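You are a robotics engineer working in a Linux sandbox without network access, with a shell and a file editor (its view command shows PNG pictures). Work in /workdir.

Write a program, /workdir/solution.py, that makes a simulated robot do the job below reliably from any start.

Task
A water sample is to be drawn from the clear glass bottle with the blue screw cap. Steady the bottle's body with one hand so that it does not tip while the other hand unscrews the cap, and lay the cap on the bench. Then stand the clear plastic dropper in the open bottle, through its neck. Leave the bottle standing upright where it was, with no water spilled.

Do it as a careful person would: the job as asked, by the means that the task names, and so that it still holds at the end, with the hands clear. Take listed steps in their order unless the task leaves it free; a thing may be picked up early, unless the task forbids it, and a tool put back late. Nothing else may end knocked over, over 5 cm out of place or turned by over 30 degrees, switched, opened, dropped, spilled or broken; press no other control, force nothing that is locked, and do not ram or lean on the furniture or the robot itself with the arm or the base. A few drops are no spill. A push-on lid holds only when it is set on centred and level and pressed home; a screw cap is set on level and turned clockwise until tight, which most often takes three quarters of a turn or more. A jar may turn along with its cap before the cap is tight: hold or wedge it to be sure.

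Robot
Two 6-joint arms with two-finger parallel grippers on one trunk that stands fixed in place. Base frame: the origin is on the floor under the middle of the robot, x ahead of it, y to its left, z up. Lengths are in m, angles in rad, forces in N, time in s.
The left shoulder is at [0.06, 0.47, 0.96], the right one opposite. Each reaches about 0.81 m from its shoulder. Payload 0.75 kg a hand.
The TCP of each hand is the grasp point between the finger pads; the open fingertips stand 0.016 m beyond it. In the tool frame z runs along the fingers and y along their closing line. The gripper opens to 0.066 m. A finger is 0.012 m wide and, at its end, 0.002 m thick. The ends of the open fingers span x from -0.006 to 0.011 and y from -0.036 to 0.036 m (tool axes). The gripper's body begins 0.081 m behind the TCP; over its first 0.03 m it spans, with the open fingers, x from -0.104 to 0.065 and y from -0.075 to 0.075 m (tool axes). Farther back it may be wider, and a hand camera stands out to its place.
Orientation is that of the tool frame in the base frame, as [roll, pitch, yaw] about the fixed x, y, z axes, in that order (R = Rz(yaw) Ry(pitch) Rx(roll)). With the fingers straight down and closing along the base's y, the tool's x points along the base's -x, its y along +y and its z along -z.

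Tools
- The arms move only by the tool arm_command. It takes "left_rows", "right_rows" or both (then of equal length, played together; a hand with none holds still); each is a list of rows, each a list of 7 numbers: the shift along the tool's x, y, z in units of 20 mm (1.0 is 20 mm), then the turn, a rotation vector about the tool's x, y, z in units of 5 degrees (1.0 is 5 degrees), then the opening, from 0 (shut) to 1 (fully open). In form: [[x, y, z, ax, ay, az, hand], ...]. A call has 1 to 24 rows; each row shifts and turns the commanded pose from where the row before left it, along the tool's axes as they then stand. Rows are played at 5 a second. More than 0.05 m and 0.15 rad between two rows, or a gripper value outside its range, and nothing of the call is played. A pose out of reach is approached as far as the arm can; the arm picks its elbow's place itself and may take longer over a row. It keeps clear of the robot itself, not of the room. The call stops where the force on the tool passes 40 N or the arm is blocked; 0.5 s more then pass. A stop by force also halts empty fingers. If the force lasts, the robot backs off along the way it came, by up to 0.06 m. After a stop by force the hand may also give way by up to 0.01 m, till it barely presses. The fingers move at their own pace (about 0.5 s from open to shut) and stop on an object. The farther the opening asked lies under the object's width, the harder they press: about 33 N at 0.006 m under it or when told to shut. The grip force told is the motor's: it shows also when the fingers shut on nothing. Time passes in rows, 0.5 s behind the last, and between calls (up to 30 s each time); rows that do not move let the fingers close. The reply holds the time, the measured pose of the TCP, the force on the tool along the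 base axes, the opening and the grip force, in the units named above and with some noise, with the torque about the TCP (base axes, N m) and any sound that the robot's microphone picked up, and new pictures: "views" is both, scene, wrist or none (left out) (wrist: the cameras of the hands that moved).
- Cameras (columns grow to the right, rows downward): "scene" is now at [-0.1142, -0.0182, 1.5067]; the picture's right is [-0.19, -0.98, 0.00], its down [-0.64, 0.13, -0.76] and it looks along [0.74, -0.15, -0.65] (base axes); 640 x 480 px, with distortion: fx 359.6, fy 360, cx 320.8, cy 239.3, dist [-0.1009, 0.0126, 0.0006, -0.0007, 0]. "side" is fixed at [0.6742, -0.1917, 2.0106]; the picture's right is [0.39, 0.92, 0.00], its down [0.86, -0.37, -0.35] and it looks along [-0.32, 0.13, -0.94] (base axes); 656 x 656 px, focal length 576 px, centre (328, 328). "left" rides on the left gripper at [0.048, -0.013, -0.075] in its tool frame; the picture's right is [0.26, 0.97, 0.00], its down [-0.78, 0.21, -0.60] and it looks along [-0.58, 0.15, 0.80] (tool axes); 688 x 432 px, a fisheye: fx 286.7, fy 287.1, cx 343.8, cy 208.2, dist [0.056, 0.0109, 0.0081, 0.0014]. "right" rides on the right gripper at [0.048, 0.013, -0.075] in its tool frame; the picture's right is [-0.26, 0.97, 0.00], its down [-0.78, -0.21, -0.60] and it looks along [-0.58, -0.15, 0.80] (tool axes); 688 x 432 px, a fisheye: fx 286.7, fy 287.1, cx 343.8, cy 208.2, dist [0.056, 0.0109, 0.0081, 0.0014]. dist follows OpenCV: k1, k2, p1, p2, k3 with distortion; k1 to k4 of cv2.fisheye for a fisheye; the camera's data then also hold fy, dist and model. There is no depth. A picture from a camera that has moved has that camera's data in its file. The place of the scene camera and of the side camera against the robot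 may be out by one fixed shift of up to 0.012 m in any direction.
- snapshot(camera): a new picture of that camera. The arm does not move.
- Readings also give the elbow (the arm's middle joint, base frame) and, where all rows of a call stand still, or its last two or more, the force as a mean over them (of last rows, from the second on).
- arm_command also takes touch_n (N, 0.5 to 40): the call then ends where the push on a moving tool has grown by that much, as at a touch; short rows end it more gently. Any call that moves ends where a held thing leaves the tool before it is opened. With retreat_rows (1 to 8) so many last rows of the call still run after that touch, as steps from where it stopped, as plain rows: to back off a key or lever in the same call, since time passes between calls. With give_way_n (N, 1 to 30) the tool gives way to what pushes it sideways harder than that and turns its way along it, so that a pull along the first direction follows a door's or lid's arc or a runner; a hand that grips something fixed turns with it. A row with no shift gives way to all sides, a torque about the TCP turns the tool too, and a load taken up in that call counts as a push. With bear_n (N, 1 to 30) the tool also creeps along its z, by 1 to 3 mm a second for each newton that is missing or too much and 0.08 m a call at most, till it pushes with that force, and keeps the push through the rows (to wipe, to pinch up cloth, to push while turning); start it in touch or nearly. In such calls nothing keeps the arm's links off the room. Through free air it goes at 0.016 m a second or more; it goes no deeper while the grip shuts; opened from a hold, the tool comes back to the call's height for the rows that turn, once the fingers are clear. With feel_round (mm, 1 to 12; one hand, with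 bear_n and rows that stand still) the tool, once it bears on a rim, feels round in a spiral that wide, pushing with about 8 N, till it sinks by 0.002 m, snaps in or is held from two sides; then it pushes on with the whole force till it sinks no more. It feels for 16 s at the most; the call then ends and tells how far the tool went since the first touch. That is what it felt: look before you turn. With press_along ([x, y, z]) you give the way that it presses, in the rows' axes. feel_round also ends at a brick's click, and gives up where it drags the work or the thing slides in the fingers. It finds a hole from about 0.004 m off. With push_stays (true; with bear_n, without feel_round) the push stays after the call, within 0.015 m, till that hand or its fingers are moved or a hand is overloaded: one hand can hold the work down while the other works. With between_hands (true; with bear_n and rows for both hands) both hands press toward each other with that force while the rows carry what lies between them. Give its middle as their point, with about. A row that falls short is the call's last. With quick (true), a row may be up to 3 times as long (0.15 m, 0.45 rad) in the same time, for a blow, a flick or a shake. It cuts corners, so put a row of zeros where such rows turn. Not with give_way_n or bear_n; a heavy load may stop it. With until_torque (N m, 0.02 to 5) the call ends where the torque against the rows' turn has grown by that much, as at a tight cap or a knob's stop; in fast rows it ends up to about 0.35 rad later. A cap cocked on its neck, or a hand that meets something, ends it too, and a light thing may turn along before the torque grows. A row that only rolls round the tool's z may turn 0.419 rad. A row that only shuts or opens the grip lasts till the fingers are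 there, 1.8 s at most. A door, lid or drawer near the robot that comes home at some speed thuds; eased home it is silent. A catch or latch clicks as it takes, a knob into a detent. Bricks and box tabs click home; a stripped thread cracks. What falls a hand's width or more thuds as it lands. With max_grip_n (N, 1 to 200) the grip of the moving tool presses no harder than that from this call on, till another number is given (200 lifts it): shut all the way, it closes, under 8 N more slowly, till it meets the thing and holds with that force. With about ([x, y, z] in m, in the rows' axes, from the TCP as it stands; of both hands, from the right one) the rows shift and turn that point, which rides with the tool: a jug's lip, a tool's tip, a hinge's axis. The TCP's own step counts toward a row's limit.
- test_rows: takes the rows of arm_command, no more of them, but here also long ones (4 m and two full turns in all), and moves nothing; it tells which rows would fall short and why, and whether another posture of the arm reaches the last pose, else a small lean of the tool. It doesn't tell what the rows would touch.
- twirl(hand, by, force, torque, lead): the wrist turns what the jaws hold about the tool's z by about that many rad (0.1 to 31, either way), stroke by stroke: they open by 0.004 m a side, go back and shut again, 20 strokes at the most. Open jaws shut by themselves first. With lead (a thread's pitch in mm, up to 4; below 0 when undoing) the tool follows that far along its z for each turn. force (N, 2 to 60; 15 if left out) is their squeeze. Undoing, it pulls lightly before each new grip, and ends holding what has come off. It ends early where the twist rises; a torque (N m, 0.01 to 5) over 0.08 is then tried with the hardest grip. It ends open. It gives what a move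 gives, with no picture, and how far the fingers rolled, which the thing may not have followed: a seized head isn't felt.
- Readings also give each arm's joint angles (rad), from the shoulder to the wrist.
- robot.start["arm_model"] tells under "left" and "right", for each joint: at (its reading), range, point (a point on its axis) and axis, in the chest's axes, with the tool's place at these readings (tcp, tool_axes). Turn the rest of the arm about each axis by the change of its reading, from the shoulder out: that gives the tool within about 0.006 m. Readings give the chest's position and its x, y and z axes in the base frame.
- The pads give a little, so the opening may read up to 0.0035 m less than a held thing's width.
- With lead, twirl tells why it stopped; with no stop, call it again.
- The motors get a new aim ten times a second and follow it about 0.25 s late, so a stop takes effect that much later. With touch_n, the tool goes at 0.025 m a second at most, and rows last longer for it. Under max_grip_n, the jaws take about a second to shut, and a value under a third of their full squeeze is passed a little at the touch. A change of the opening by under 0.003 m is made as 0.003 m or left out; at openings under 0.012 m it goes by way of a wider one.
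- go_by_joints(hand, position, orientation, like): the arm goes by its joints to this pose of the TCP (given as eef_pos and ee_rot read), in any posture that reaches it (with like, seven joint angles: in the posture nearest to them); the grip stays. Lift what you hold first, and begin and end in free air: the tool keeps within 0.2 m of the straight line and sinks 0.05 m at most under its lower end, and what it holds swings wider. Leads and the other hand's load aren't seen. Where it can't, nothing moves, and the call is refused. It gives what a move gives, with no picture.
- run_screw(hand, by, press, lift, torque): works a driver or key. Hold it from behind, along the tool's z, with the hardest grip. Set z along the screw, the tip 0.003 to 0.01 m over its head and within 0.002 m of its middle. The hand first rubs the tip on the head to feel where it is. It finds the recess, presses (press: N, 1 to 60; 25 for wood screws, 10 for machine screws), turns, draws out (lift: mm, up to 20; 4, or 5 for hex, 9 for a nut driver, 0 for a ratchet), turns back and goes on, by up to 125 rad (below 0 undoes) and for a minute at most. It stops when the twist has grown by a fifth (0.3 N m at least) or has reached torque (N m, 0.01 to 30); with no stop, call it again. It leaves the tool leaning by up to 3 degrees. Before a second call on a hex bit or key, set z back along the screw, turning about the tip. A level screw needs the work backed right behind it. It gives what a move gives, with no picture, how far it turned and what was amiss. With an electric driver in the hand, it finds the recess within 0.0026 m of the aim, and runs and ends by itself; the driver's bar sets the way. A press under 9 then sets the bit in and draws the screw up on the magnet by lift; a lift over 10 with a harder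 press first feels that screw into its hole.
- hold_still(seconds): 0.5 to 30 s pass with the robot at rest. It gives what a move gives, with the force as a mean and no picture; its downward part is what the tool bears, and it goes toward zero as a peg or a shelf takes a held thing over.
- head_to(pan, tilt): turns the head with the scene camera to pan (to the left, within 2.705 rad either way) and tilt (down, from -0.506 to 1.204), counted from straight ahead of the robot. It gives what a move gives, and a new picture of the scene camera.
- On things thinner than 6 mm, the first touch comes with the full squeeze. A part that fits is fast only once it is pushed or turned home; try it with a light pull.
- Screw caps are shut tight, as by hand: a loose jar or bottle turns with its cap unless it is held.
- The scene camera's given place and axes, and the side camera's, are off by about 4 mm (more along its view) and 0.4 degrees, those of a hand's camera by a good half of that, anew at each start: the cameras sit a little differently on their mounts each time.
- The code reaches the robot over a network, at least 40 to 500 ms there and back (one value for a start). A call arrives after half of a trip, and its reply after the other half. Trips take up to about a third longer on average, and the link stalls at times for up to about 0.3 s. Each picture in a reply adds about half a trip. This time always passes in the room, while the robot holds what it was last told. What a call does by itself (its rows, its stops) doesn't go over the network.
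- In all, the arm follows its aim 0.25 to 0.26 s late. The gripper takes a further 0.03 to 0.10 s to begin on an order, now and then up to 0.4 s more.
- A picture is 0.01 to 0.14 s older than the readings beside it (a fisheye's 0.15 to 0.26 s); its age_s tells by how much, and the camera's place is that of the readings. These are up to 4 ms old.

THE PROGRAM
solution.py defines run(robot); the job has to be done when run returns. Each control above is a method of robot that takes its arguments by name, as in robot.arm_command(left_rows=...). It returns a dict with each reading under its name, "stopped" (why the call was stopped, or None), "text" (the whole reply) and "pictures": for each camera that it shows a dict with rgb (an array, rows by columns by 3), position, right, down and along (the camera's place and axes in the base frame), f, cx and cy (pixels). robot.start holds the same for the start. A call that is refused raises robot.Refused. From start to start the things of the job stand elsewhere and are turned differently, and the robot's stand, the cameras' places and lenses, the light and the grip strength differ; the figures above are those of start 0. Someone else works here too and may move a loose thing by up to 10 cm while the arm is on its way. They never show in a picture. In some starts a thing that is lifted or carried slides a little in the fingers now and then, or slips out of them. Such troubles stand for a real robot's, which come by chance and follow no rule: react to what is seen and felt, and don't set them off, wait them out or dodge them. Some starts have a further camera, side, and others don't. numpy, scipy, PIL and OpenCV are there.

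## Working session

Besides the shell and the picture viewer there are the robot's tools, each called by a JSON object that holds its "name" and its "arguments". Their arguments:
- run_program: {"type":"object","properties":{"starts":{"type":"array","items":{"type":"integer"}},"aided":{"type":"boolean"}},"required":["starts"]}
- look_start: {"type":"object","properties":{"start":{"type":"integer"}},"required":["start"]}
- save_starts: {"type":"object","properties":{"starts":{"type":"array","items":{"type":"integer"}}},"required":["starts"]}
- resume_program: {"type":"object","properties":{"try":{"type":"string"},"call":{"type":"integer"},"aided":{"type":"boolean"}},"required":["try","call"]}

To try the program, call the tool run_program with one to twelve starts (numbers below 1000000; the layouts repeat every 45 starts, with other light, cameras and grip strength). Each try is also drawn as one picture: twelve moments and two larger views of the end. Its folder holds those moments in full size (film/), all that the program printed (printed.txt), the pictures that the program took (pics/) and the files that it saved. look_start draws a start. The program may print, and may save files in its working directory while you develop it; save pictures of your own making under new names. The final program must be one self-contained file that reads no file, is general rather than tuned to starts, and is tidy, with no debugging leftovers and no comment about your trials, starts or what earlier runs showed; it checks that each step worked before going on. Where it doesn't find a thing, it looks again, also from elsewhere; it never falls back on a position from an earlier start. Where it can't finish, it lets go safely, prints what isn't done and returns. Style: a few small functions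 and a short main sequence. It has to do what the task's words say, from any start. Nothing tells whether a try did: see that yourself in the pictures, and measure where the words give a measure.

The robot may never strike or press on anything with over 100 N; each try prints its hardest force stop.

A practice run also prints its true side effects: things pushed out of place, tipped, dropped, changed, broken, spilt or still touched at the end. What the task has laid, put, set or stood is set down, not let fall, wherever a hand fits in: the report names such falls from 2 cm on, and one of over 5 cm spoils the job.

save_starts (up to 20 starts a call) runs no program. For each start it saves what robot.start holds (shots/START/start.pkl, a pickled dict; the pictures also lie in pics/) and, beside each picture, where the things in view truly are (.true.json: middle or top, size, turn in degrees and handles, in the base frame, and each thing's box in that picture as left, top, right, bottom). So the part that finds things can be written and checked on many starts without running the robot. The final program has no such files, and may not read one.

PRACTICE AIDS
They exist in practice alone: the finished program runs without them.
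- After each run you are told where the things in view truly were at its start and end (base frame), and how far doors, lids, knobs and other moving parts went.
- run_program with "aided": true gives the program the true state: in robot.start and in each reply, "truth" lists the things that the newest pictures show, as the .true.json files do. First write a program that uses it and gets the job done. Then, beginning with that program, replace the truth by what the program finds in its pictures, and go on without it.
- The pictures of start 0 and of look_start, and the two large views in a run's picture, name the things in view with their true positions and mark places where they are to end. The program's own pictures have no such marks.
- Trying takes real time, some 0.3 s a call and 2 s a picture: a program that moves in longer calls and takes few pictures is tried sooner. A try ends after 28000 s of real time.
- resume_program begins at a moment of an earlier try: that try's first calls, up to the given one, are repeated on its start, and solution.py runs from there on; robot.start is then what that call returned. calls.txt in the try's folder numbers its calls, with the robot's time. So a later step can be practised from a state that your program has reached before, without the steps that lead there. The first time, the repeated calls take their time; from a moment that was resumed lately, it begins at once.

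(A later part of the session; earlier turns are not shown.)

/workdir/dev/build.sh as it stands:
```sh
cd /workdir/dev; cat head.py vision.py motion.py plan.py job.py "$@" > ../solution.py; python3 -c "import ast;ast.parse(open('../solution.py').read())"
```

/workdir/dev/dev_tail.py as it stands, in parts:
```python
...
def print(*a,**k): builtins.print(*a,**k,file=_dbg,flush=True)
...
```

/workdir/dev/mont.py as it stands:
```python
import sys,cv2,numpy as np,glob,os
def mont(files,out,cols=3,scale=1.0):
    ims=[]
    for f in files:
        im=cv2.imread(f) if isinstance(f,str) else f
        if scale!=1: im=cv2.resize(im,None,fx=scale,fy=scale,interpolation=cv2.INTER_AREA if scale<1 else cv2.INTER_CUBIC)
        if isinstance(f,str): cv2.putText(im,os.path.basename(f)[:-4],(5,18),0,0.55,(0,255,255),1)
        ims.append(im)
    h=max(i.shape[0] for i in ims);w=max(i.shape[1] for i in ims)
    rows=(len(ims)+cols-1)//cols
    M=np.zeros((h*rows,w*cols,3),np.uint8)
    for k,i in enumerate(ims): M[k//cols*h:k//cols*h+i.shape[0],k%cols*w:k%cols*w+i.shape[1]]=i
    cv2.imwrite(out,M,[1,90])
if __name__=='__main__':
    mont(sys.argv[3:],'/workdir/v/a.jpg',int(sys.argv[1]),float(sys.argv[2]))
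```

{"name": "run_program", "arguments": {"starts": [2024,2025,2026,2027,2028,2029,2030,2031,2032,2033,2034,2035]}}

```text
start 2024: the program ran to its end; ended at 393 s after 230 calls; force stops 0; side effects: none; picture: runs/031_start2024/film.png
truly, at the start (base frame, m): lab bottle middle [0.568, 0.113, 0.978], turned 166.0 degrees; dropper middle [0.455, 0.151, 0.917], turned 120.0 degrees; bench scale tare button middle [0.534, 0.545, 0.929], slid to -0.0 (shut 0.0, open 0.002); nail brush middle [0.58, 0.33, 0.927], turned 0.0 degrees; sampling spoon middle [0.586, 0.424, 0.914], turned 5.0 degrees; bench scale middle [0.62, 0.6, 0.919], turned -90.0 degrees; sponge middle [0.57, 0.23, 0.926]
truly, at the end (base frame, m): lab bottle middle [0.569, 0.109, 0.978], turned 164.0 degrees; dropper middle [0.563, 0.112, 0.992], turned 32.0 degrees; bench scale tare button middle [0.534, 0.545, 0.929], slid to -0.0 (shut 0.0, open 0.002); nail brush middle [0.58, 0.33, 0.927], turned 0.0 degrees; sampling spoon middle [0.586, 0.424, 0.914], turned 5.0 degrees; bench scale middle [0.62, 0.6, 0.919], turned -90.0 degrees; sponge middle [0.57, 0.23, 0.926]
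truly, parts that move: bench scale tare button slides from 0 (shut) to 2 (open) mm: -0 at the start, -0 to -0 on the way, -0 at the end
Trouble: the dropper is not where it was seen.

start 2025: the program ran to its end; ended at 518 s after 272 calls; force stops 0; side effects: none; picture: runs/031_start2025/film.png
truly, at the start (base frame, m): lab bottle middle [0.563, -0.11, 0.978], turned 121.0 degrees; dropper middle [0.458, -0.015, 0.917], turned 115.0 degrees; bench scale tare button middle [0.534, 0.495, 0.929], slid to -0.0 (shut 0.0, open 0.002); sampling spoon middle [0.586, 0.374, 0.914], turned 5.0 degrees; bench scale middle [0.62, 0.55, 0.919], turned -90.0 degrees; nail brush middle [0.58, 0.28, 0.927], turned 0.0 degrees; soil core middle [0.562, 0.742, 0.939], turned -91.0 degrees
truly, at the end (base frame, m): lab bottle middle [0.559, -0.103, 0.978], turned 125.0 degrees; dropper middle [0.557, -0.101, 0.992], turned -98.0 degrees; bench scale tare button middle [0.534, 0.495, 0.929], slid to -0.0 (shut 0.0, open 0.002); sampling spoon middle [0.586, 0.374, 0.914], turned 5.0 degrees; bench scale middle [0.62, 0.55, 0.919], turned -90.0 degrees; nail brush middle [0.58, 0.28, 0.927], turned 0.0 degrees; soil core middle [0.562, 0.742, 0.939], turned -91.0 degrees
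truly, parts that move: bench scale tare button slides from 0 (shut) to 2 (open) mm: -0 at the start, -0 to -0 on the way, -0 at the end
Trouble: what the right hand held has slipped out.

start 2026: the program ran to its end; ended at 357 s after 201 calls; force stops 0; side effects: none; picture: runs/031_start2026/film.png
truly, at the start (base frame, m): lab bottle middle [0.506, 0.038, 0.978], turned 149.0 degrees; dropper middle [0.416, -0.122, 0.917], turned 160.0 degrees; bench scale tare button middle [0.534, 0.495, 0.929], slid to -0.0 (shut 0.0, open 0.002); sampling spoon middle [0.586, 0.374, 0.914], turned 5.0 degrees; bench scale middle [0.62, 0.55, 0.919], turned -90.0 degrees; nail brush middle [0.58, 0.28, 0.927], turned 0.0 degrees; soil core middle [0.562, 0.742, 0.939], turned -91.0 degrees
truly, at the end (base frame, m): lab bottle middle [0.508, 0.04, 0.978], turned 148.0 degrees; dropper middle [0.502, 0.038, 0.992], turned 45.0 degrees; cap middle [0.447, 0.229, 0.923], turned -166.0 degrees; sampling spoon middle [0.586, 0.374, 0.914], turned 5.0 degrees; bench scale middle [0.62, 0.55, 0.919], turned -90.0 degrees; nail brush middle [0.58, 0.28, 0.927], turned 0.0 degrees; soil core middle [0.562, 0.742, 0.939], turned -91.0 degrees
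truly, parts that move: bench scale tare button slides from 0 (shut) to 2 (open) mm: -0 at the start, -0 to -0 on the way, -0 at the end

start 2027: the program ran to its end; ended at 360 s after 225 calls; force stops 0; side effects: none; picture: runs/031_start2027/film.png
truly, at the start (base frame, m): lab bottle middle [0.569, -0.119, 0.978], turned 94.0 degrees; dropper middle [0.499, -0.015, 0.917], turned 24.0 degrees; bench scale tare button middle [0.534, 0.395, 0.929], slid to -0.0 (shut 0.0, open 0.002); soil core middle [0.562, 0.642, 0.939], turned -91.0 degrees; bench scale middle [0.62, 0.45, 0.919], turned -90.0 degrees; soil core middle [0.562, 0.72, 0.939], turned -98.0 degrees; soil core middle [0.638, 0.642, 0.939], turned -70.0 degrees; sampling spoon middle [0.586, 0.274, 0.914], turned 5.0 degrees
truly, at the end (base frame, m): lab bottle middle [0.574, -0.11, 0.978], turned 98.0 degrees; dropper middle [0.576, -0.108, 0.993], turned -135.0 degrees; bench scale tare button middle [0.534, 0.395, 0.929], slid to -0.0 (shut 0.0, open 0.002); cap middle [0.496, -0.309, 0.923], turned -133.0 degrees; soil core middle [0.562, 0.642, 0.939], turned -91.0 degrees; bench scale middle [0.62, 0.45, 0.919], turned -90.0 degrees; soil core middle [0.562, 0.72, 0.939], turned -98.0 degrees; sampling spoon middle [0.586, 0.274, 0.914], turned 5.0 degrees; soil core middle [0.638, 0.642, 0.939], turned -70.0 degrees
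truly, parts that move: bench scale tare button slides from 0 (shut) to 2 (open) mm: -0 at the start, -0 to -0 on the way, -0 at the end

start 2028: the program ran to its end; ended at 340 s after 188 calls; force stops 0; side effects: none; picture: runs/031_start2028/film.png
truly, at the start (base frame, m): lab bottle middle [0.442, -0.071, 0.978], turned -7.0 degrees; dropper middle [0.324, -0.253, 0.917], turned 37.0 degrees; bench scale tare button middle [0.534, 0.445, 0.929], slid to -0.0 (shut 0.0, open 0.002); bench scale middle [0.62, 0.5, 0.919], turned -90.0 degrees; soil core middle [0.562, 0.692, 0.939], turned -91.0 degrees; sampling spoon middle [0.586, 0.324, 0.914], turned 5.0 degrees; nail brush middle [0.58, 0.23, 0.927], turned 0.0 degrees; cap middle [0.442, -0.071, 1.039], turned -7.0 degrees
truly, at the end (base frame, m): lab bottle middle [0.442, -0.072, 0.978], turned -6.0 degrees; dropper middle [0.442, -0.077, 0.992], turned 107.0 degrees; bench scale tare button middle [0.534, 0.445, 0.929], slid to -0.0 (shut 0.0, open 0.002); bench scale middle [0.62, 0.5, 0.919], turned -90.0 degrees; soil core middle [0.562, 0.692, 0.939], turned -91.0 degrees; cap middle [0.48, -0.175, 0.923], turned 116.0 degrees; sampling spoon middle [0.586, 0.324, 0.914], turned 5.0 degrees; nail brush middle [0.58, 0.23, 0.927], turned 0.0 degrees
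truly, parts that move: bench scale tare button slides from 0 (shut) to 2 (open) mm: -0 at the start, -0 to -0 on the way, -0 at the end

start 2029: the program ran to its end; ended at 462 s after 276 calls; force stops 0; side effects: none; picture: runs/031_start2029/film.png
truly, at the start (base frame, m): lab bottle middle [0.474, 0.109, 0.978], turned 106.0 degrees; dropper middle [0.415, 0.014, 0.917], turned 180.0 degrees; bench scale tare button middle [0.534, 0.595, 0.929], slid to -0.0 (shut 0.0, open 0.002); nail brush middle [0.58, 0.38, 0.927], turned 0.0 degrees; sampling spoon middle [0.586, 0.474, 0.914], turned 5.0 degrees; sponge middle [0.57, 0.28, 0.926]; cap middle [0.474, 0.109, 1.039], turned 106.0 degrees; bench scale middle [0.62, 0.65, 0.919], turned -90.0 degrees
truly, at the end (base frame, m): lab bottle middle [0.477, 0.103, 0.978], turned 108.0 degrees; dropper middle [0.474, 0.104, 0.992], turned -73.0 degrees; bench scale tare button middle [0.534, 0.595, 0.929], slid to -0.0 (shut 0.0, open 0.002); cap middle [0.449, 0.258, 0.923], turned 134.0 degrees; nail brush middle [0.58, 0.38, 0.927], turned 0.0 degrees; sampling spoon middle [0.586, 0.474, 0.914], turned 5.0 degrees; sponge middle [0.57, 0.28, 0.926]; bench scale middle [0.62, 0.65, 0.919], turned -90.0 degrees
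truly, parts that move: bench scale tare button slides from 0 (shut) to 2 (open) mm: -0 at the start, -0 to -0 on the way, -0 at the end

start 2030: the program ran to its end; ended at 429 s after 257 calls; force stops 0; side effects: none; picture: runs/031_start2030/film.png
truly, at the start (base frame, m): lab bottle middle [0.581, -0.107, 0.978], turned -24.0 degrees; dropper middle [0.428, 0.096, 0.917], turned 117.0 degrees; bench scale tare button middle [0.534, 0.495, 0.929], slid to -0.0 (shut 0.0, open 0.002); sampling spoon middle [0.586, 0.374, 0.914], turned 5.0 degrees; bench scale middle [0.62, 0.55, 0.919], turned -90.0 degrees; nail brush middle [0.58, 0.28, 0.927], turned 0.0 degrees; soil core middle [0.562, 0.742, 0.939], turned -91.0 degrees
truly, at the end (base frame, m): lab bottle middle [0.587, -0.104, 0.978], turned -25.0 degrees; dropper middle [0.585, -0.105, 0.992], turned 170.0 degrees; bench scale tare button middle [0.534, 0.495, 0.929], slid to -0.0 (shut 0.0, open 0.002); bench scale middle [0.62, 0.55, 0.919], turned -90.0 degrees; sampling spoon middle [0.586, 0.374, 0.914], turned 5.0 degrees; nail brush middle [0.58, 0.28, 0.927], turned 0.0 degrees; soil core middle [0.562, 0.742, 0.939], turned -91.0 degrees
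truly, parts that move: bench scale tare button slides from 0 (shut) to 2 (open) mm: -0 at the start, -0 to -0 on the way, -0 at the end

start 2031: the program ran to its end; ended at 335 s after 204 calls; force stops 0; side effects: none; picture: runs/031_start2031/film.png
truly, at the start (base frame, m): lab bottle middle [0.494, -0.036, 0.978], turned -178.0 degrees; dropper middle [0.373, -0.026, 0.917], turned -66.0 degrees; bench scale tare button middle [0.534, 0.545, 0.929], slid to -0.0 (shut 0.0, open 0.002); nail brush middle [0.58, 0.33, 0.927], turned 0.0 degrees; sampling spoon middle [0.586, 0.424, 0.914], turned 5.0 degrees; bench scale middle [0.62, 0.6, 0.919], turned -90.0 degrees; sponge middle [0.57, 0.23, 0.926]
truly, at the end (base frame, m): lab bottle middle [0.493, -0.031, 0.978], turned -178.0 degrees; dropper middle [0.49, -0.031, 0.992], turned 49.0 degrees; bench scale tare button middle [0.534, 0.545, 0.929], slid to -0.0 (shut 0.0, open 0.002); cap middle [0.429, 0.234, 0.923], turned -134.0 degrees; nail brush middle [0.58, 0.33, 0.927], turned 0.0 degrees; sampling spoon middle [0.586, 0.424, 0.914], turned 5.0 degrees; bench scale middle [0.62, 0.6, 0.919], turned -90.0 degrees; sponge middle [0.57, 0.23, 0.926]
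truly, parts that move: bench scale tare button slides from 0 (shut) to 2 (open) mm: -0 at the start, -0 to -0 on the way, -0 at the end

start 2032: the program ran to its end; ended at 428 s after 255 calls; force stops 0; side effects: none; picture: runs/031_start2032/film.png
truly, at the start (base frame, m): lab bottle middle [0.403, 0.007, 0.978], turned -27.0 degrees; dropper middle [0.295, -0.122, 0.917], turned 11.0 degrees; bench scale tare button middle [0.534, 0.395, 0.929], slid to -0.0 (shut 0.0, open 0.002); soil core middle [0.562, 0.642, 0.939], turned -91.0 degrees; bench scale middle [0.62, 0.45, 0.919], turned -90.0 degrees; soil core middle [0.562, 0.72, 0.939], turned -98.0 degrees; soil core middle [0.638, 0.642, 0.939], turned -70.0 degrees; sampling spoon middle [0.586, 0.274, 0.914], turned 5.0 degrees
truly, at the end (base frame, m): lab bottle middle [0.395, 0.025, 0.978], turned -24.0 degrees; dropper middle [0.395, 0.023, 0.992], turned -156.0 degrees; bench scale tare button middle [0.534, 0.395, 0.929], slid to -0.0 (shut 0.0, open 0.002); soil core middle [0.562, 0.642, 0.939], turned -91.0 degrees; bench scale middle [0.62, 0.45, 0.919], turned -90.0 degrees; cap middle [0.461, 0.171, 0.923], turned 8.0 degrees; soil core middle [0.562, 0.72, 0.939], turned -98.0 degrees; sampling spoon middle [0.586, 0.274, 0.914], turned 5.0 degrees
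truly, parts that move: bench scale tare button slides from 0 (shut) to 2 (open) mm: -0 at the start, -0 to -0 on the way, -0 at the end
Trouble: what the right hand held has slipped out.
Trouble: what the right hand held has slipped out.
Trouble: the bottle slid in the fingers.
Trouble: the dropper is not in the hand.

start 2033: the program ran to its end; ended at 400 s after 248 calls; force stops 0; side effects: none; picture: runs/031_start2033/film.png
truly, at the start (base frame, m): lab bottle middle [0.521, 0.074, 0.978], turned 135.0 degrees; dropper middle [0.376, 0.081, 0.917], turned 50.0 degrees; bench scale tare button middle [0.584, 0.495, 0.929], slid to -0.0 (shut 0.0, open 0.002); nail brush middle [0.63, 0.28, 0.927], turned 0.0 degrees; sampling spoon middle [0.636, 0.374, 0.914], turned 5.0 degrees; bench scale middle [0.67, 0.55, 0.919], turned -90.0 degrees
truly, at the end (base frame, m): lab bottle middle [0.523, 0.076, 0.978], turned 129.0 degrees; dropper middle [0.517, 0.078, 0.992], turned 22.0 degrees; bench scale tare button middle [0.584, 0.495, 0.929], slid to -0.0 (shut 0.0, open 0.002); cap middle [0.519, -0.216, 0.923], turned -110.0 degrees; nail brush middle [0.63, 0.28, 0.927], turned 0.0 degrees; sampling spoon middle [0.636, 0.374, 0.914], turned 5.0 degrees
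truly, parts that move: bench scale tare button slides from 0 (shut) to 2 (open) mm: -0 at the start, -0 to -0 on the way, -0 at the end
Trouble: the bottle slid in the fingers.
Trouble: what the left hand held has slipped out.

start 2034: the program ran to its end; ended at 455 s after 247 calls; force stops 0; side effects: none; picture: runs/031_start2034/film.png
truly, at the start (base frame, m): lab bottle middle [0.578, -0.128, 0.978], turned 83.0 degrees; dropper middle [0.413, -0.124, 0.917], turned -61.0 degrees; bench scale tare button middle [0.534, 0.495, 0.929], slid to -0.0 (shut 0.0, open 0.002); sampling spoon middle [0.586, 0.374, 0.914], turned 5.0 degrees; bench scale middle [0.62, 0.55, 0.919], turned -90.0 degrees; nail brush middle [0.58, 0.28, 0.927], turned 0.0 degrees; soil core middle [0.562, 0.742, 0.939], turned -91.0 degrees
truly, at the end (base frame, m): lab bottle middle [0.582, -0.124, 0.978], turned 79.0 degrees; dropper middle [0.58, -0.124, 0.993], turned -171.0 degrees; bench scale tare button middle [0.534, 0.495, 0.929], slid to -0.0 (shut 0.0, open 0.002); cap middle [0.404, 0.226, 0.923], turned 138.0 degrees; sampling spoon middle [0.586, 0.374, 0.914], turned 5.0 degrees; bench scale middle [0.62, 0.55, 0.919], turned -90.0 degrees; nail brush middle [0.58, 0.28, 0.927], turned 0.0 degrees; soil core middle [0.562, 0.742, 0.939], turned -91.0 degrees
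truly, parts that move: bench scale tare button slides from 0 (shut) to 2 (open) mm: -0 at the start, -0 to -0 on the way, -0 at the end
Trouble: the dropper is not in the hand.

start 2035: the program ran to its end; ended at 333 s after 197 calls; force stops 0; side effects: none; picture: runs/031_start2035/film.png
truly, at the start (base frame, m): lab bottle middle [0.451, -0.039, 0.978], turned 29.0 degrees; dropper middle [0.447, -0.224, 0.917], turned -136.0 degrees; bench scale tare button middle [0.584, 0.495, 0.929], slid to -0.0 (shut 0.0, open 0.002); nail brush middle [0.63, 0.28, 0.927], turned 0.0 degrees; sampling spoon middle [0.636, 0.374, 0.914], turned 5.0 degrees; bench scale middle [0.67, 0.55, 0.919], turned -90.0 degrees
truly, at the end (base frame, m): lab bottle middle [0.452, -0.042, 0.978], turned 27.0 degrees; dropper middle [0.448, -0.048, 0.992], turned 90.0 degrees; bench scale tare button middle [0.584, 0.495, 0.929], slid to -0.0 (shut 0.0, open 0.002); cap middle [0.56, -0.245, 0.923], turned 134.0 degrees; nail brush middle [0.63, 0.28, 0.927], turned 0.0 degrees; sampling spoon middle [0.636, 0.374, 0.914], turned 5.0 degrees
truly, parts that move: bench scale tare button slides from 0 (shut) to 2 (open) mm: -0 at the start, -0 to -0 on the way, -0 at the end
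```

{"name": "run_program", "arguments": {"starts": [2036,2037,2038,2039,2040,2041,2042,2043,2044,2045,2046,2047]}}

```text
start 2036: the program ran to its end; ended at 547 s after 296 calls; force stops 0; side effects: none; picture: runs/032_start2036/film.png
truly, at the start (base frame, m): lab bottle middle [0.587, -0.114, 0.978], turned 128.0 degrees; dropper middle [0.358, 0.05, 0.917], turned 34.0 degrees; bench scale tare button middle [0.584, 0.345, 0.929], slid to -0.0 (shut 0.0, open 0.002); soil core middle [0.612, 0.592, 0.939], turned -91.0 degrees; soil core middle [0.612, 0.67, 0.939], turned -98.0 degrees; bench scale middle [0.67, 0.4, 0.919], turned -90.0 degrees
truly, at the end (base frame, m): lab bottle middle [0.593, -0.107, 0.978], turned 127.0 degrees; dropper middle [0.589, -0.109, 0.992], turned 59.0 degrees; cap middle [0.467, -0.308, 0.923], turned -95.0 degrees; bench scale tare button middle [0.584, 0.345, 0.929], slid to -0.0 (shut 0.0, open 0.002); soil core middle [0.612, 0.592, 0.939], turned -91.0 degrees; soil core middle [0.612, 0.67, 0.939], turned -98.0 degrees
truly, parts that move: bench scale tare button slides from 0 (shut) to 2 (open) mm: -0 at the start, -0 to -0 on the way, -0 at the end
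Trouble: what the right hand held has slipped out.
Trouble: what the right hand held has slipped out.
Trouble: the bottle slid in the fingers.

start 2037: the program ran to its end; ended at 330 s after 216 calls; force stops 0; side effects: none; picture: runs/032_start2037/film.png
truly, at the start (base frame, m): lab bottle middle [0.484, -0.215, 0.978], turned -138.0 degrees; dropper middle [0.317, -0.165, 0.917], turned 62.0 degrees; cap middle [0.484, -0.215, 1.039], turned -138.0 degrees; bench scale tare button middle [0.534, 0.445, 0.929], slid to -0.0 (shut 0.0, open 0.002); bench scale middle [0.62, 0.5, 0.919], turned -90.0 degrees; soil core middle [0.562, 0.692, 0.939], turned -91.0 degrees; sampling spoon middle [0.586, 0.324, 0.914], turned 5.0 degrees; nail brush middle [0.58, 0.23, 0.927], turned 0.0 degrees
truly, at the end (base frame, m): lab bottle middle [0.483, -0.209, 0.978], turned -136.0 degrees; dropper middle [0.478, -0.211, 0.992], turned -21.0 degrees; bench scale tare button middle [0.534, 0.445, 0.929], slid to -0.0 (shut 0.0, open 0.002); cap middle [0.384, 0.215, 0.923], turned -82.0 degrees; bench scale middle [0.62, 0.5, 0.919], turned -90.0 degrees; soil core middle [0.562, 0.692, 0.939], turned -91.0 degrees; sampling spoon middle [0.586, 0.324, 0.914], turned 5.0 degrees; nail brush middle [0.58, 0.23, 0.927], turned 0.0 degrees
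truly, parts that move: bench scale tare button slides from 0 (shut) to 2 (open) mm: -0 at the start, -0 to -0 on the way, -0 at the end

start 2038: the program ran to its end; ended at 342 s after 196 calls; force stops 0; side effects: none; picture: runs/032_start2038/film.png
truly, at the start (base frame, m): lab bottle middle [0.51, 0.031, 0.978], turned 122.0 degrees; dropper middle [0.346, 0.079, 0.917], turned -132.0 degrees; bench scale tare button middle [0.534, 0.595, 0.929], slid to -0.0 (shut 0.0, open 0.002); nail brush middle [0.58, 0.38, 0.927], turned 0.0 degrees; sampling spoon middle [0.586, 0.474, 0.914], turned 5.0 degrees; sponge middle [0.57, 0.28, 0.926]; bench scale middle [0.62, 0.65, 0.919], turned -90.0 degrees
truly, at the end (base frame, m): lab bottle middle [0.513, 0.028, 0.978], turned 123.0 degrees; dropper middle [0.516, 0.028, 0.992], turned 145.0 degrees; bench scale tare button middle [0.534, 0.595, 0.929], slid to -0.0 (shut 0.0, open 0.002); nail brush middle [0.58, 0.38, 0.927], turned 0.0 degrees; sampling spoon middle [0.586, 0.474, 0.914], turned 5.0 degrees; sponge middle [0.57, 0.28, 0.926]; bench scale middle [0.62, 0.65, 0.919], turned -90.0 degrees; cap middle [0.473, -0.144, 0.923], turned -121.0 degrees
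truly, parts that move: bench scale tare button slides from 0 (shut) to 2 (open) mm: -0 at the start, -0 to -0 on the way, -0 at the end

start 2039: the program ran to its end; ended at 319 s after 185 calls; force stops 0; side effects: none; picture: runs/032_start2039/film.png
truly, at the start (base frame, m): lab bottle middle [0.43, -0.117, 0.978], turned -125.0 degrees; dropper middle [0.281, 0.016, 0.917], turned -71.0 degrees; bench scale tare button middle [0.534, 0.545, 0.929], slid to -0.0 (shut 0.0, open 0.002); nail brush middle [0.58, 0.33, 0.927], turned 0.0 degrees; cap middle [0.43, -0.117, 1.039], turned -125.0 degrees; sampling spoon middle [0.586, 0.424, 0.914], turned 5.0 degrees; bench scale middle [0.62, 0.6, 0.919], turned -90.0 degrees; sponge middle [0.57, 0.23, 0.926]
truly, at the end (base frame, m): lab bottle middle [0.43, -0.122, 0.978], turned -126.0 degrees; dropper middle [0.426, -0.118, 0.992], turned -18.0 degrees; bench scale tare button middle [0.534, 0.545, 0.929], slid to -0.0 (shut 0.0, open 0.002); nail brush middle [0.58, 0.33, 0.927], turned 0.0 degrees; sampling spoon middle [0.586, 0.424, 0.914], turned 5.0 degrees; bench scale middle [0.62, 0.6, 0.919], turned -90.0 degrees; cap middle [0.514, -0.188, 0.923], turned 16.0 degrees; sponge middle [0.57, 0.23, 0.926]
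truly, parts that move: bench scale tare button slides from 0 (shut) to 2 (open) mm: -0 at the start, -0 to -0 on the way, -0 at the end

start 2040: the program ran to its end; ended at 350 s after 189 calls; force stops 0; side effects: none; picture: runs/032_start2040/film.png
truly, at the start (base frame, m): lab bottle middle [0.432, -0.058, 0.978], turned -152.0 degrees; dropper middle [0.33, 0.051, 0.917], turned -11.0 degrees; bench scale tare button middle [0.534, 0.495, 0.929], slid to -0.0 (shut 0.0, open 0.002); sampling spoon middle [0.586, 0.374, 0.914], turned 5.0 degrees; bench scale middle [0.62, 0.55, 0.919], turned -90.0 degrees; nail brush middle [0.58, 0.28, 0.927], turned 0.0 degrees; soil core middle [0.562, 0.742, 0.939], turned -91.0 degrees; cap middle [0.432, -0.058, 1.039], turned -152.0 degrees
truly, at the end (base frame, m): lab bottle middle [0.433, -0.064, 0.978], turned -152.0 degrees; dropper middle [0.428, -0.061, 0.992], turned -33.0 degrees; bench scale tare button middle [0.534, 0.495, 0.929], slid to -0.0 (shut 0.0, open 0.002); sampling spoon middle [0.586, 0.374, 0.914], turned 5.0 degrees; bench scale middle [0.62, 0.55, 0.919], turned -90.0 degrees; nail brush middle [0.58, 0.28, 0.927], turned 0.0 degrees; cap middle [0.472, -0.163, 0.923], turned -32.0 degrees; soil core middle [0.562, 0.742, 0.939], turned -91.0 degrees
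truly, parts that move: bench scale tare button slides from 0 (shut) to 2 (open) mm: -0 at the start, -0 to -0 on the way, -0 at the end

start 2041: the program ran to its end; ended at 426 s after 260 calls; force stops 0; side effects: none; picture: runs/032_start2041/film.png
truly, at the start (base frame, m): lab bottle middle [0.563, -0.066, 0.978], turned -125.0 degrees; dropper middle [0.431, 0.083, 0.917], turned 93.0 degrees; bench scale tare button middle [0.584, 0.545, 0.929], slid to -0.0 (shut 0.0, open 0.002); nail brush middle [0.63, 0.33, 0.927], turned 0.0 degrees; sampling spoon middle [0.636, 0.424, 0.914], turned 5.0 degrees
truly, at the end (base frame, m): lab bottle middle [0.566, -0.062, 0.978], turned -120.0 degrees; dropper middle [0.567, -0.063, 0.993], turned -167.0 degrees; bench scale tare button middle [0.584, 0.545, 0.929], slid to -0.0 (shut 0.0, open 0.002); cap middle [0.522, -0.2, 0.923], turned 16.0 degrees; nail brush middle [0.63, 0.33, 0.927], turned 0.0 degrees; sampling spoon middle [0.636, 0.424, 0.914], turned 5.0 degrees
truly, parts that move: bench scale tare button slides from 0 (shut) to 2 (open) mm: -0 at the start, -0 to -0 on the way, -0 at the end

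start 2042: the program ran to its end; ended at 600 s after 330 calls; force stops 0; side effects: none; picture: runs/032_start2042/film.png
truly, at the start (base frame, m): lab bottle middle [0.543, -0.145, 0.978], turned -3.0 degrees; dropper middle [0.483, -0.027, 0.917], turned -45.0 degrees; bench scale tare button middle [0.584, 0.495, 0.929], slid to -0.0 (shut 0.0, open 0.002); cap middle [0.543, -0.145, 1.039], turned -3.0 degrees; nail brush middle [0.63, 0.28, 0.927], turned 0.0 degrees; sampling spoon middle [0.636, 0.374, 0.914], turned 5.0 degrees; bench scale middle [0.67, 0.55, 0.919], turned -90.0 degrees
truly, at the end (base frame, m): lab bottle middle [0.556, -0.133, 0.978], turned 1.0 degrees; dropper middle [0.551, -0.133, 0.992], turned 17.0 degrees
truly, parts that move: bench scale tare button slides from 0 (shut) to 2 (open) mm: -0 at the start, -0 to -0 on the way, -0 at the end
Trouble: the bottle slid in the fingers.
Trouble: the bottle slid in the fingers.
Trouble: the bottle slid in the fingers.

start 2043: the program ran to its end; ended at 704 s after 389 calls; force stops 0; side effects: none; picture: runs/032_start2043/film.png
truly, at the start (base frame, m): lab bottle middle [0.635, 0.044, 0.978], turned -59.0 degrees; dropper middle [0.315, 0.034, 0.917], turned 101.0 degrees; nail brush middle [0.63, 0.43, 0.927], turned 0.0 degrees; bench scale tare button middle [0.584, 0.645, 0.929], slid to -0.0 (shut 0.0, open 0.002); sponge middle [0.62, 0.33, 0.926]; sampling spoon middle [0.636, 0.524, 0.914], turned 5.0 degrees
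truly, at the end (base frame, m): lab bottle middle [0.612, 0.042, 0.978], turned -59.0 degrees; dropper middle [0.613, 0.041, 0.991], turned -78.0 degrees; cap middle [0.509, 0.256, 0.923], turned -39.0 degrees; nail brush middle [0.63, 0.43, 0.927], turned 0.0 degrees; bench scale tare button middle [0.584, 0.645, 0.929], slid to -0.0 (shut 0.0, open 0.002); sponge middle [0.62, 0.33, 0.926]; sampling spoon middle [0.636, 0.524, 0.914], turned 5.0 degrees
truly, parts that move: bench scale tare button slides from 0 (shut) to 2 (open) mm: -0 at the start, -0 to -0 on the way, -0 at the end
Trouble: the bottle slid in the fingers.
Trouble: the bottle slid in the fingers.
Trouble: the bottle slid in the fingers.
Trouble: the bottle slid in the fingers.

start 2044: the program ran to its end; ended at 501 s after 259 calls; force stops 0; side effects: none; picture: runs/032_start2044/film.png
truly, at the start (base frame, m): lab bottle middle [0.507, -0.082, 0.978], turned 177.0 degrees; dropper middle [0.368, 0.075, 0.917], turned -4.0 degrees; bench scale tare button middle [0.534, 0.495, 0.929], slid to -0.0 (shut 0.0, open 0.002); sampling spoon middle [0.586, 0.374, 0.914], turned 5.0 degrees; bench scale middle [0.62, 0.55, 0.919], turned -90.0 degrees; nail brush middle [0.58, 0.28, 0.927], turned 0.0 degrees; soil core middle [0.562, 0.742, 0.939], turned -91.0 degrees
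truly, at the end (base frame, m): lab bottle middle [0.516, -0.082, 0.978], turned 178.0 degrees; dropper middle [0.518, -0.082, 0.993], turned -173.0 degrees; bench scale tare button middle [0.534, 0.495, 0.929], slid to -0.0 (shut 0.0, open 0.002); sampling spoon middle [0.586, 0.374, 0.914], turned 5.0 degrees; bench scale middle [0.62, 0.55, 0.919], turned -90.0 degrees; nail brush middle [0.58, 0.28, 0.927], turned 0.0 degrees; cap middle [0.502, -0.205, 0.923], turned -44.0 degrees; soil core middle [0.562, 0.742, 0.939], turned -91.0 degrees
truly, parts that move: bench scale tare button slides from 0 (shut) to 2 (open) mm: -0 at the start, -0 to -0 on the way, -0 at the end

start 2045: the program ran to its end; ended at 448 s after 256 calls; force stops 1, the hardest at 40 N; side effects: none; picture: runs/032_start2045/film.png
truly, at the start (base frame, m): lab bottle middle [0.57, 0.13, 0.978], turned 138.0 degrees; dropper middle [0.471, -0.015, 0.917], turned 36.0 degrees; bench scale tare button middle [0.534, 0.595, 0.929], slid to -0.0 (shut 0.0, open 0.002); nail brush middle [0.58, 0.38, 0.927], turned 0.0 degrees; sampling spoon middle [0.586, 0.474, 0.914], turned 5.0 degrees; sponge middle [0.57, 0.28, 0.926]; bench scale middle [0.62, 0.65, 0.919], turned -90.0 degrees; cap middle [0.57, 0.13, 1.039], turned 138.0 degrees
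truly, at the end (base frame, m): lab bottle middle [0.571, 0.128, 0.978], turned 139.0 degrees; dropper middle [0.572, 0.129, 0.992], turned 106.0 degrees; cap middle [0.459, 0.322, 0.923], turned 165.0 degrees; bench scale tare button middle [0.534, 0.595, 0.929], slid to -0.0 (shut 0.0, open 0.002); nail brush middle [0.58, 0.38, 0.927], turned 0.0 degrees; sampling spoon middle [0.586, 0.474, 0.914], turned 5.0 degrees; sponge middle [0.57, 0.28, 0.926]; bench scale middle [0.62, 0.65, 0.919], turned -90.0 degrees
truly, parts that move: bench scale tare button slides from 0 (shut) to 2 (open) mm: -0 at the start, -0 to -0 on the way, -0 at the end

start 2046: the program ran to its end; ended at 530 s after 327 calls; force stops 0; side effects: none; picture: runs/032_start2046/film.png
truly, at the start (base frame, m): lab bottle middle [0.582, -0.127, 0.978], turned 38.0 degrees; dropper middle [0.421, -0.106, 0.917], turned -89.0 degrees; soil core middle [0.562, 0.542, 0.939], turned -91.0 degrees; bench scale tare button middle [0.534, 0.295, 0.929], slid to -0.0 (shut 0.0, open 0.002); soil core middle [0.562, 0.62, 0.939], turned -98.0 degrees; soil core middle [0.638, 0.542, 0.939], turned -70.0 degrees; soil core middle [0.562, 0.698, 0.939], turned -105.0 degrees; core tray middle [0.6, 0.62, 0.918], turned -90.0 degrees; bench scale middle [0.62, 0.35, 0.919], turned -90.0 degrees; soil core middle [0.638, 0.62, 0.939], turned -77.0 degrees
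truly, at the end (base frame, m): lab bottle middle [0.586, -0.128, 0.978], turned 30.0 degrees; dropper middle [0.584, -0.126, 0.993], turned -113.0 degrees; cap middle [0.471, -0.332, 0.923], turned 176.0 degrees; soil core middle [0.562, 0.542, 0.939], turned -91.0 degrees; bench scale tare button middle [0.534, 0.295, 0.929], slid to -0.0 (shut 0.0, open 0.002); soil core middle [0.562, 0.62, 0.939], turned -98.0 degrees; soil core middle [0.562, 0.698, 0.939], turned -105.0 degrees; soil core middle [0.638, 0.542, 0.939], turned -70.0 degrees; core tray middle [0.6, 0.62, 0.918], turned -90.0 degrees; bench scale middle [0.62, 0.35, 0.919], turned -90.0 degrees; soil core middle [0.638, 0.62, 0.939], turned -77.0 degrees
truly, parts that move: bench scale tare button slides from 0 (shut) to 2 (open) mm: -0 at the start, -0 to -0 on the way, -0 at the end
Trouble: what the right hand held has slipped out.
Trouble: what the right hand held has slipped out.
Trouble: the bottle slid in the fingers.

start 2047: the program ran to its end; ended at 486 s after 296 calls; force stops 0; side effects: none; picture: runs/032_start2047/film.png
truly, at the start (base frame, m): lab bottle middle [0.56, 0.094, 0.978], turned -41.0 degrees; dropper middle [0.351, 0.085, 0.917], turned 22.0 degrees; bench scale tare button middle [0.534, 0.595, 0.929], slid to -0.0 (shut 0.0, open 0.002); nail brush middle [0.58, 0.38, 0.927], turned 0.0 degrees; sampling spoon middle [0.586, 0.474, 0.914], turned 5.0 degrees; sponge middle [0.57, 0.28, 0.926]; bench scale middle [0.62, 0.65, 0.919], turned -90.0 degrees
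truly, at the end (base frame, m): lab bottle middle [0.542, 0.079, 0.978], turned -43.0 degrees; dropper middle [0.539, 0.084, 0.992], turned -106.0 degrees; bench scale tare button middle [0.534, 0.595, 0.929], slid to -0.0 (shut 0.0, open 0.002); nail brush middle [0.58, 0.38, 0.927], turned 0.0 degrees; sampling spoon middle [0.586, 0.474, 0.914], turned 5.0 degrees; sponge middle [0.57, 0.28, 0.926]; cap middle [0.472, -0.143, 0.923], turned 60.0 degrees; bench scale middle [0.62, 0.65, 0.919], turned -90.0 degrees
truly, parts that move: bench scale tare button slides from 0 (shut) to 2 (open) mm: -0 at the start, -0 to -0 on the way, -0 at the end
Trouble: what the left hand held has slipped out.
Trouble: what the left hand held has slipped out.
Trouble: what the left hand held has slipped out.
Trouble: the bottle slid in the fingers.
Trouble: the bottle slid in the fingers.
```

```bash
cd /workdir/dev; ls ../runs/031_start2024/film; python mont.py 3 1 $(for s in 2024 2025 2030; do ls ../runs/031_start$s/film/* | grep -v -i end | tail -1; done)
```

```text
00_0s.png
01_17s.png
02_52s.png
03_81s.png
04_105s.png
05_131s.png
06_185s.png
07_210s.png
08_237s.png
09_266s.png
10_369s.png
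11_393s.png
```

```bash
cd /workdir/dev; python mont.py 2 1 $(for s in 031_start2024 031_start2025 031_start2030 032_start2042; do ls ../runs/$s/film/* | tail -1; done); ls -la /workdir/v/a.jpg; cd ../runs/032_start2045; ls; ls film; cat printed.txt | head; awk '{d=$2-p; p=$2; printf "%s:%s:%s ", $1, $2, substr($4,1,3)}' calls.txt | fold -w 200
```

```text
-rw-r--r-- 1 agent agent 158151 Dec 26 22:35 /workdir/v/a.jpg
calls.txt
film
film.png
pics
printed.txt
solution.py
00_0s.png
01_18s.png
02_41s.png
03_78s.png
04_104s.png
05_132s.png
06_171s.png
07_203s.png
08_254s.png
09_318s.png
10_398s.png
11_448s.png
1:1.5:hea 2:4.8:hea 3:10.3:arm 4:10.6:sna 5:13.6:arm 6:14.9:arm 7:15.2:sna 8:18.0:arm 9:19.3:arm 10:19.6:sna 11:21.3:arm 12:23.8:arm 13:25.0:arm 14:26.5:arm 15:28.3:arm 16:30.1:arm 17:32.0:arm 18:33.4
:arm 19:35.5:arm 20:37.7:arm 21:39.7:arm 22:41.0:arm 23:43.2:arm 24:44.5:arm 25:45.7:arm 26:46.9:arm 27:48.0:arm 28:49.1:arm 29:50.3:arm 30:51.4:arm 31:52.6:arm 32:53.7:arm 33:54.8:arm 34:56.0:arm 35:
56.9:arm 36:58.5:arm 37:61.1:arm 38:63.9:arm 39:68.5:arm 40:72.8:arm 41:73.0:sna 42:77.1:arm 43:78.5:arm 44:78.7:sna 45:81.4:arm 46:82.8:arm 47:83.0:sna 48:84.8:arm 49:87.1:arm 50:88.7:arm 51:91.0:arm
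 52:92.8:arm 53:94.1:arm 54:96.3:arm 55:97.8:arm 56:101.1:arm 57:101.3:sna 58:103.5:arm 59:103.7:sna 60:106.0:arm 61:107.3:arm 62:108.8:arm 63:111.4:arm 64:112.9:arm 65:115.5:arm 66:117.5:arm 67:120.0
:arm 68:121.6:arm 69:124.1:arm 70:125.7:arm 71:128.3:arm 72:129.8:arm 73:132.5:arm 74:134.0:arm 75:136.6:arm 76:138.5:arm 77:140.7:arm 78:146.3:arm 79:147.8:arm 80:149.8:arm 81:151.5:arm 82:154.1:arm 
83:156.9:arm 84:162.0:arm 85:164.6:arm 86:167.2:arm 87:168.5:arm 88:170.3:arm 89:171.4:arm 90:172.6:arm 91:173.7:arm 92:174.8:arm 93:176.0:arm 94:177.1:arm 95:178.3:arm 96:179.7:arm 97:180.6:arm 98:18
2.2:arm 99:183.9:arm 100:186.7:arm 101:188.0:arm 102:191.1:arm 103:192.4:hea 104:195.9:arm 105:196.2:sna 106:198.8:arm 107:200.2:arm 108:200.4:sna 109:203.3:arm 110:204.7:arm 111:204.9:sna 112:206.6:a
rm 113:209.4:arm 114:210.7:arm 115:212.3:arm 116:214.0:arm 117:215.4:arm 118:217.8:arm 119:219.1:arm 120:221.3:arm 121:223.5:arm 122:225.4:arm 123:227.4:arm 124:228.6:arm 125:229.7:arm 126:230.8:arm 1
27:231.9:arm 128:233.1:arm 129:234.2:arm 130:235.4:arm 131:236.5:arm 132:237.7:arm 133:238.8:arm 134:239.9:arm 135:240.9:arm 136:242.4:arm 137:244.9:arm 138:247.7:arm 139:252.4:arm 140:253.6:hea 141:2
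55.3:hea 142:256.9:hea 143:261.8:arm 144:262.1:sna 145:266.9:arm 146:269.8:arm 147:270.1:sna 148:272.0:arm 149:274.2:arm 150:275.4:arm 151:276.5:arm 152:277.6:arm 153:278.8:arm 154:279.9:arm 155:281.0
:arm 156:282.2:arm 157:283.1:arm 158:284.6:arm 159:286.8:arm 160:288.8:arm 161:290.1:arm 162:292.1:arm 163:293.4:arm 164:294.6:arm 165:295.7:arm 166:296.9:arm 167:298.0:arm 168:299.2:arm 169:300.3:arm
 170:301.5:arm 171:302.6:arm 172:303.6:arm 173:305.5:arm 174:307.9:arm 175:310.8:arm 176:312.4:arm 177:316.7:arm 178:318.0:hea 179:322.8:arm 180:323.0:sna 181:329.4:arm 182:332.4:arm 183:333.7:arm 184
:333.9:sna 185:335.9:arm 186:338.2:arm 187:339.4:arm 188:340.5:arm 189:341.6:arm 190:342.8:arm 191:343.9:arm 192:345.1:arm 193:346.0:arm 194:347.6:arm 195:349.5:arm 196:352.7:arm 197:357.6:arm 198:359
.4:arm 199:360.6:arm 200:360.8:sna 201:363.8:arm 202:365.2:arm 203:365.4:sna 204:368.3:arm 205:369.7:arm 206:369.9:sna 207:374.0:arm 208:375.4:arm 209:375.6:sna 210:377.3:arm 211:378.7:arm 212:379.9:a
rm 213:381.1:arm 214:382.2:arm 215:383.3:arm 216:384.4:arm 217:385.6:arm 218:386.8:arm 219:387.9:arm 220:389.1:arm 221:390.2:arm 222:391.3:arm 223:392.5:arm 224:393.6:arm 225:394.8:arm 226:395.9:arm 2
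27:397.1:arm 228:398.2:arm 229:399.3:arm 230:400.6:arm 231:401.8:arm 232:402.9:arm 233:404.1:arm 234:405.2:arm 235:406.4:arm 236:407.5:arm 237:408.6:arm 238:409.8:arm 239:410.9:arm 240:412.1:arm 241:4
12.3:sna 242:416.0:arm 243:417.6:arm 244:420.3:arm 245:422.9:arm 246:424.5:arm 247:430.1:arm 248:431.9:arm 249:435.0:arm 250:435.3:sna 251:438.4:arm 252:439.8:arm 253:440.0:sna 254:443.0:arm 255:446.1
:arm 256:447.4:hea 
```

View /workdir/v/a.jpg

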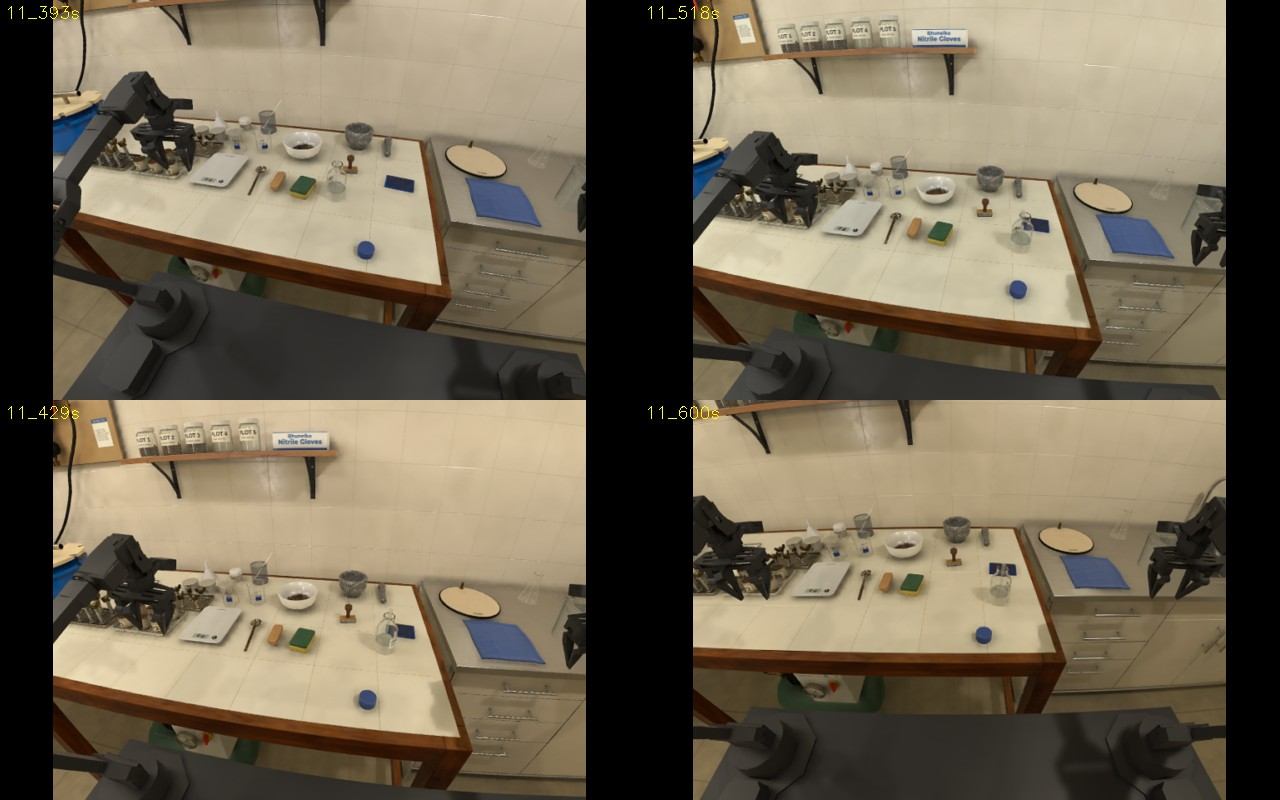

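```bash
cd /workdir/runs; cat > /tmp/carry.py <<'E'
import re,glob,numpy as np
errs=[]
for f in sorted(glob.glob('02[3-8]_*/dbg.txt')):
    bz=0.978
    for l in open(f):
        m=re.search(r'~~ lab bottle \[.*?\] -> \[(.*?)\]',l)
        if m: bz=float(m.group(1).split(',')[2])
        m=re.search(r'mv \[(.*?)\] err \[(.*?)\].* w ([\d.]+)',l)
        if m:
            p=np.array(m.group(1).split(),float); e=np.array(m.group(2).replace('-',' -').split(),float); w=float(m.group(3))
            if 0.03<w<0.05 and 1.046<p[2]-e[2]/1e3<1.058: errs.append((e[2],bz,f))
up=np.array([e for e,b,f in errs if b>0.988]); dn=np.array([e for e,b,f in errs if b<=0.982])
print(len(up),np.percentile(up,[0,1,50,95,99,100])); print(np.sort(up)[-8:]); print(len(dn),np.sort(dn))
E
python /tmp/carry.py; cat ../dev/post2.py | head -30; grep -n "0.026\|> 0.025\|range(8)" ../dev/job.py
```

```text
279 [-4.2   -2.566  0.1    2.3    3.876  5.4  ]
[2.7 2.9 2.9 3.  3.7 4.5 4.5 5.4]
11 [-2.9  0.   1.7  2.   4.3  4.6  7.3  7.7  9.3 11.2 11.4]
_bs=bulb_score; TAG=['full']
def bulb_score(v,b):
    s=_bs(v,b); VIEWS[-1].update(tag=TAG[0],bottle=b.copy()); SC.append(round(float(s),2))
    return max(SC) if len(SC)==4 else 0
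SC=[]
_ds=Job.dropper_stands
def ds(self):
    SC.clear(); r=_ds(self); print('MOUTH',TAG[0],SC); return r
Job.dropper_stands=ds
_sd=Job.stand_dropper
def sd(self):
    if not getattr(self,'did',0):
        self.did=1; self.find_bottle(); TAG[0]='empty'; self.dropper_stands(); TAG[0]='full'
    _sd(self)
Job.stand_dropper=sd
119:            slid = abs(arm.reading("width") - width) > 0.0006 or arm.pose()[0][2] > z + 0.026
141:        if place is not None and self.bottle_off(place) > 0.025:
403:        for _ in range(8):
```

```bash
cd /workdir/dev; cp ../solution.py solution_48of48.py; cp job.py job_v11.py
sed -i 's/arm.pose()\[0\]\[2\] > z + 0.026/arm.pose()[0][2] > z + 0.024/; s/self.bottle_off(place) > 0.025:/self.bottle_off(place) > 0.018:/; s/for _ in range(8):/for _ in range(10):/' job.py; diff job.py job_v11.py; sh build.sh dev_tail.py; wc -l ../solution.py
```

```text
119c119
<             slid = abs(arm.reading("width") - width) > 0.0006 or arm.pose()[0][2] > z + 0.024
---
>             slid = abs(arm.reading("width") - width) > 0.0006 or arm.pose()[0][2] > z + 0.026
141c141
<         if place is not None and self.bottle_off(place) > 0.018:
---
>         if place is not None and self.bottle_off(place) > 0.025:
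403c403
<         for _ in range(10):
---
>         for _ in range(8):
1343 ../solution.py
```

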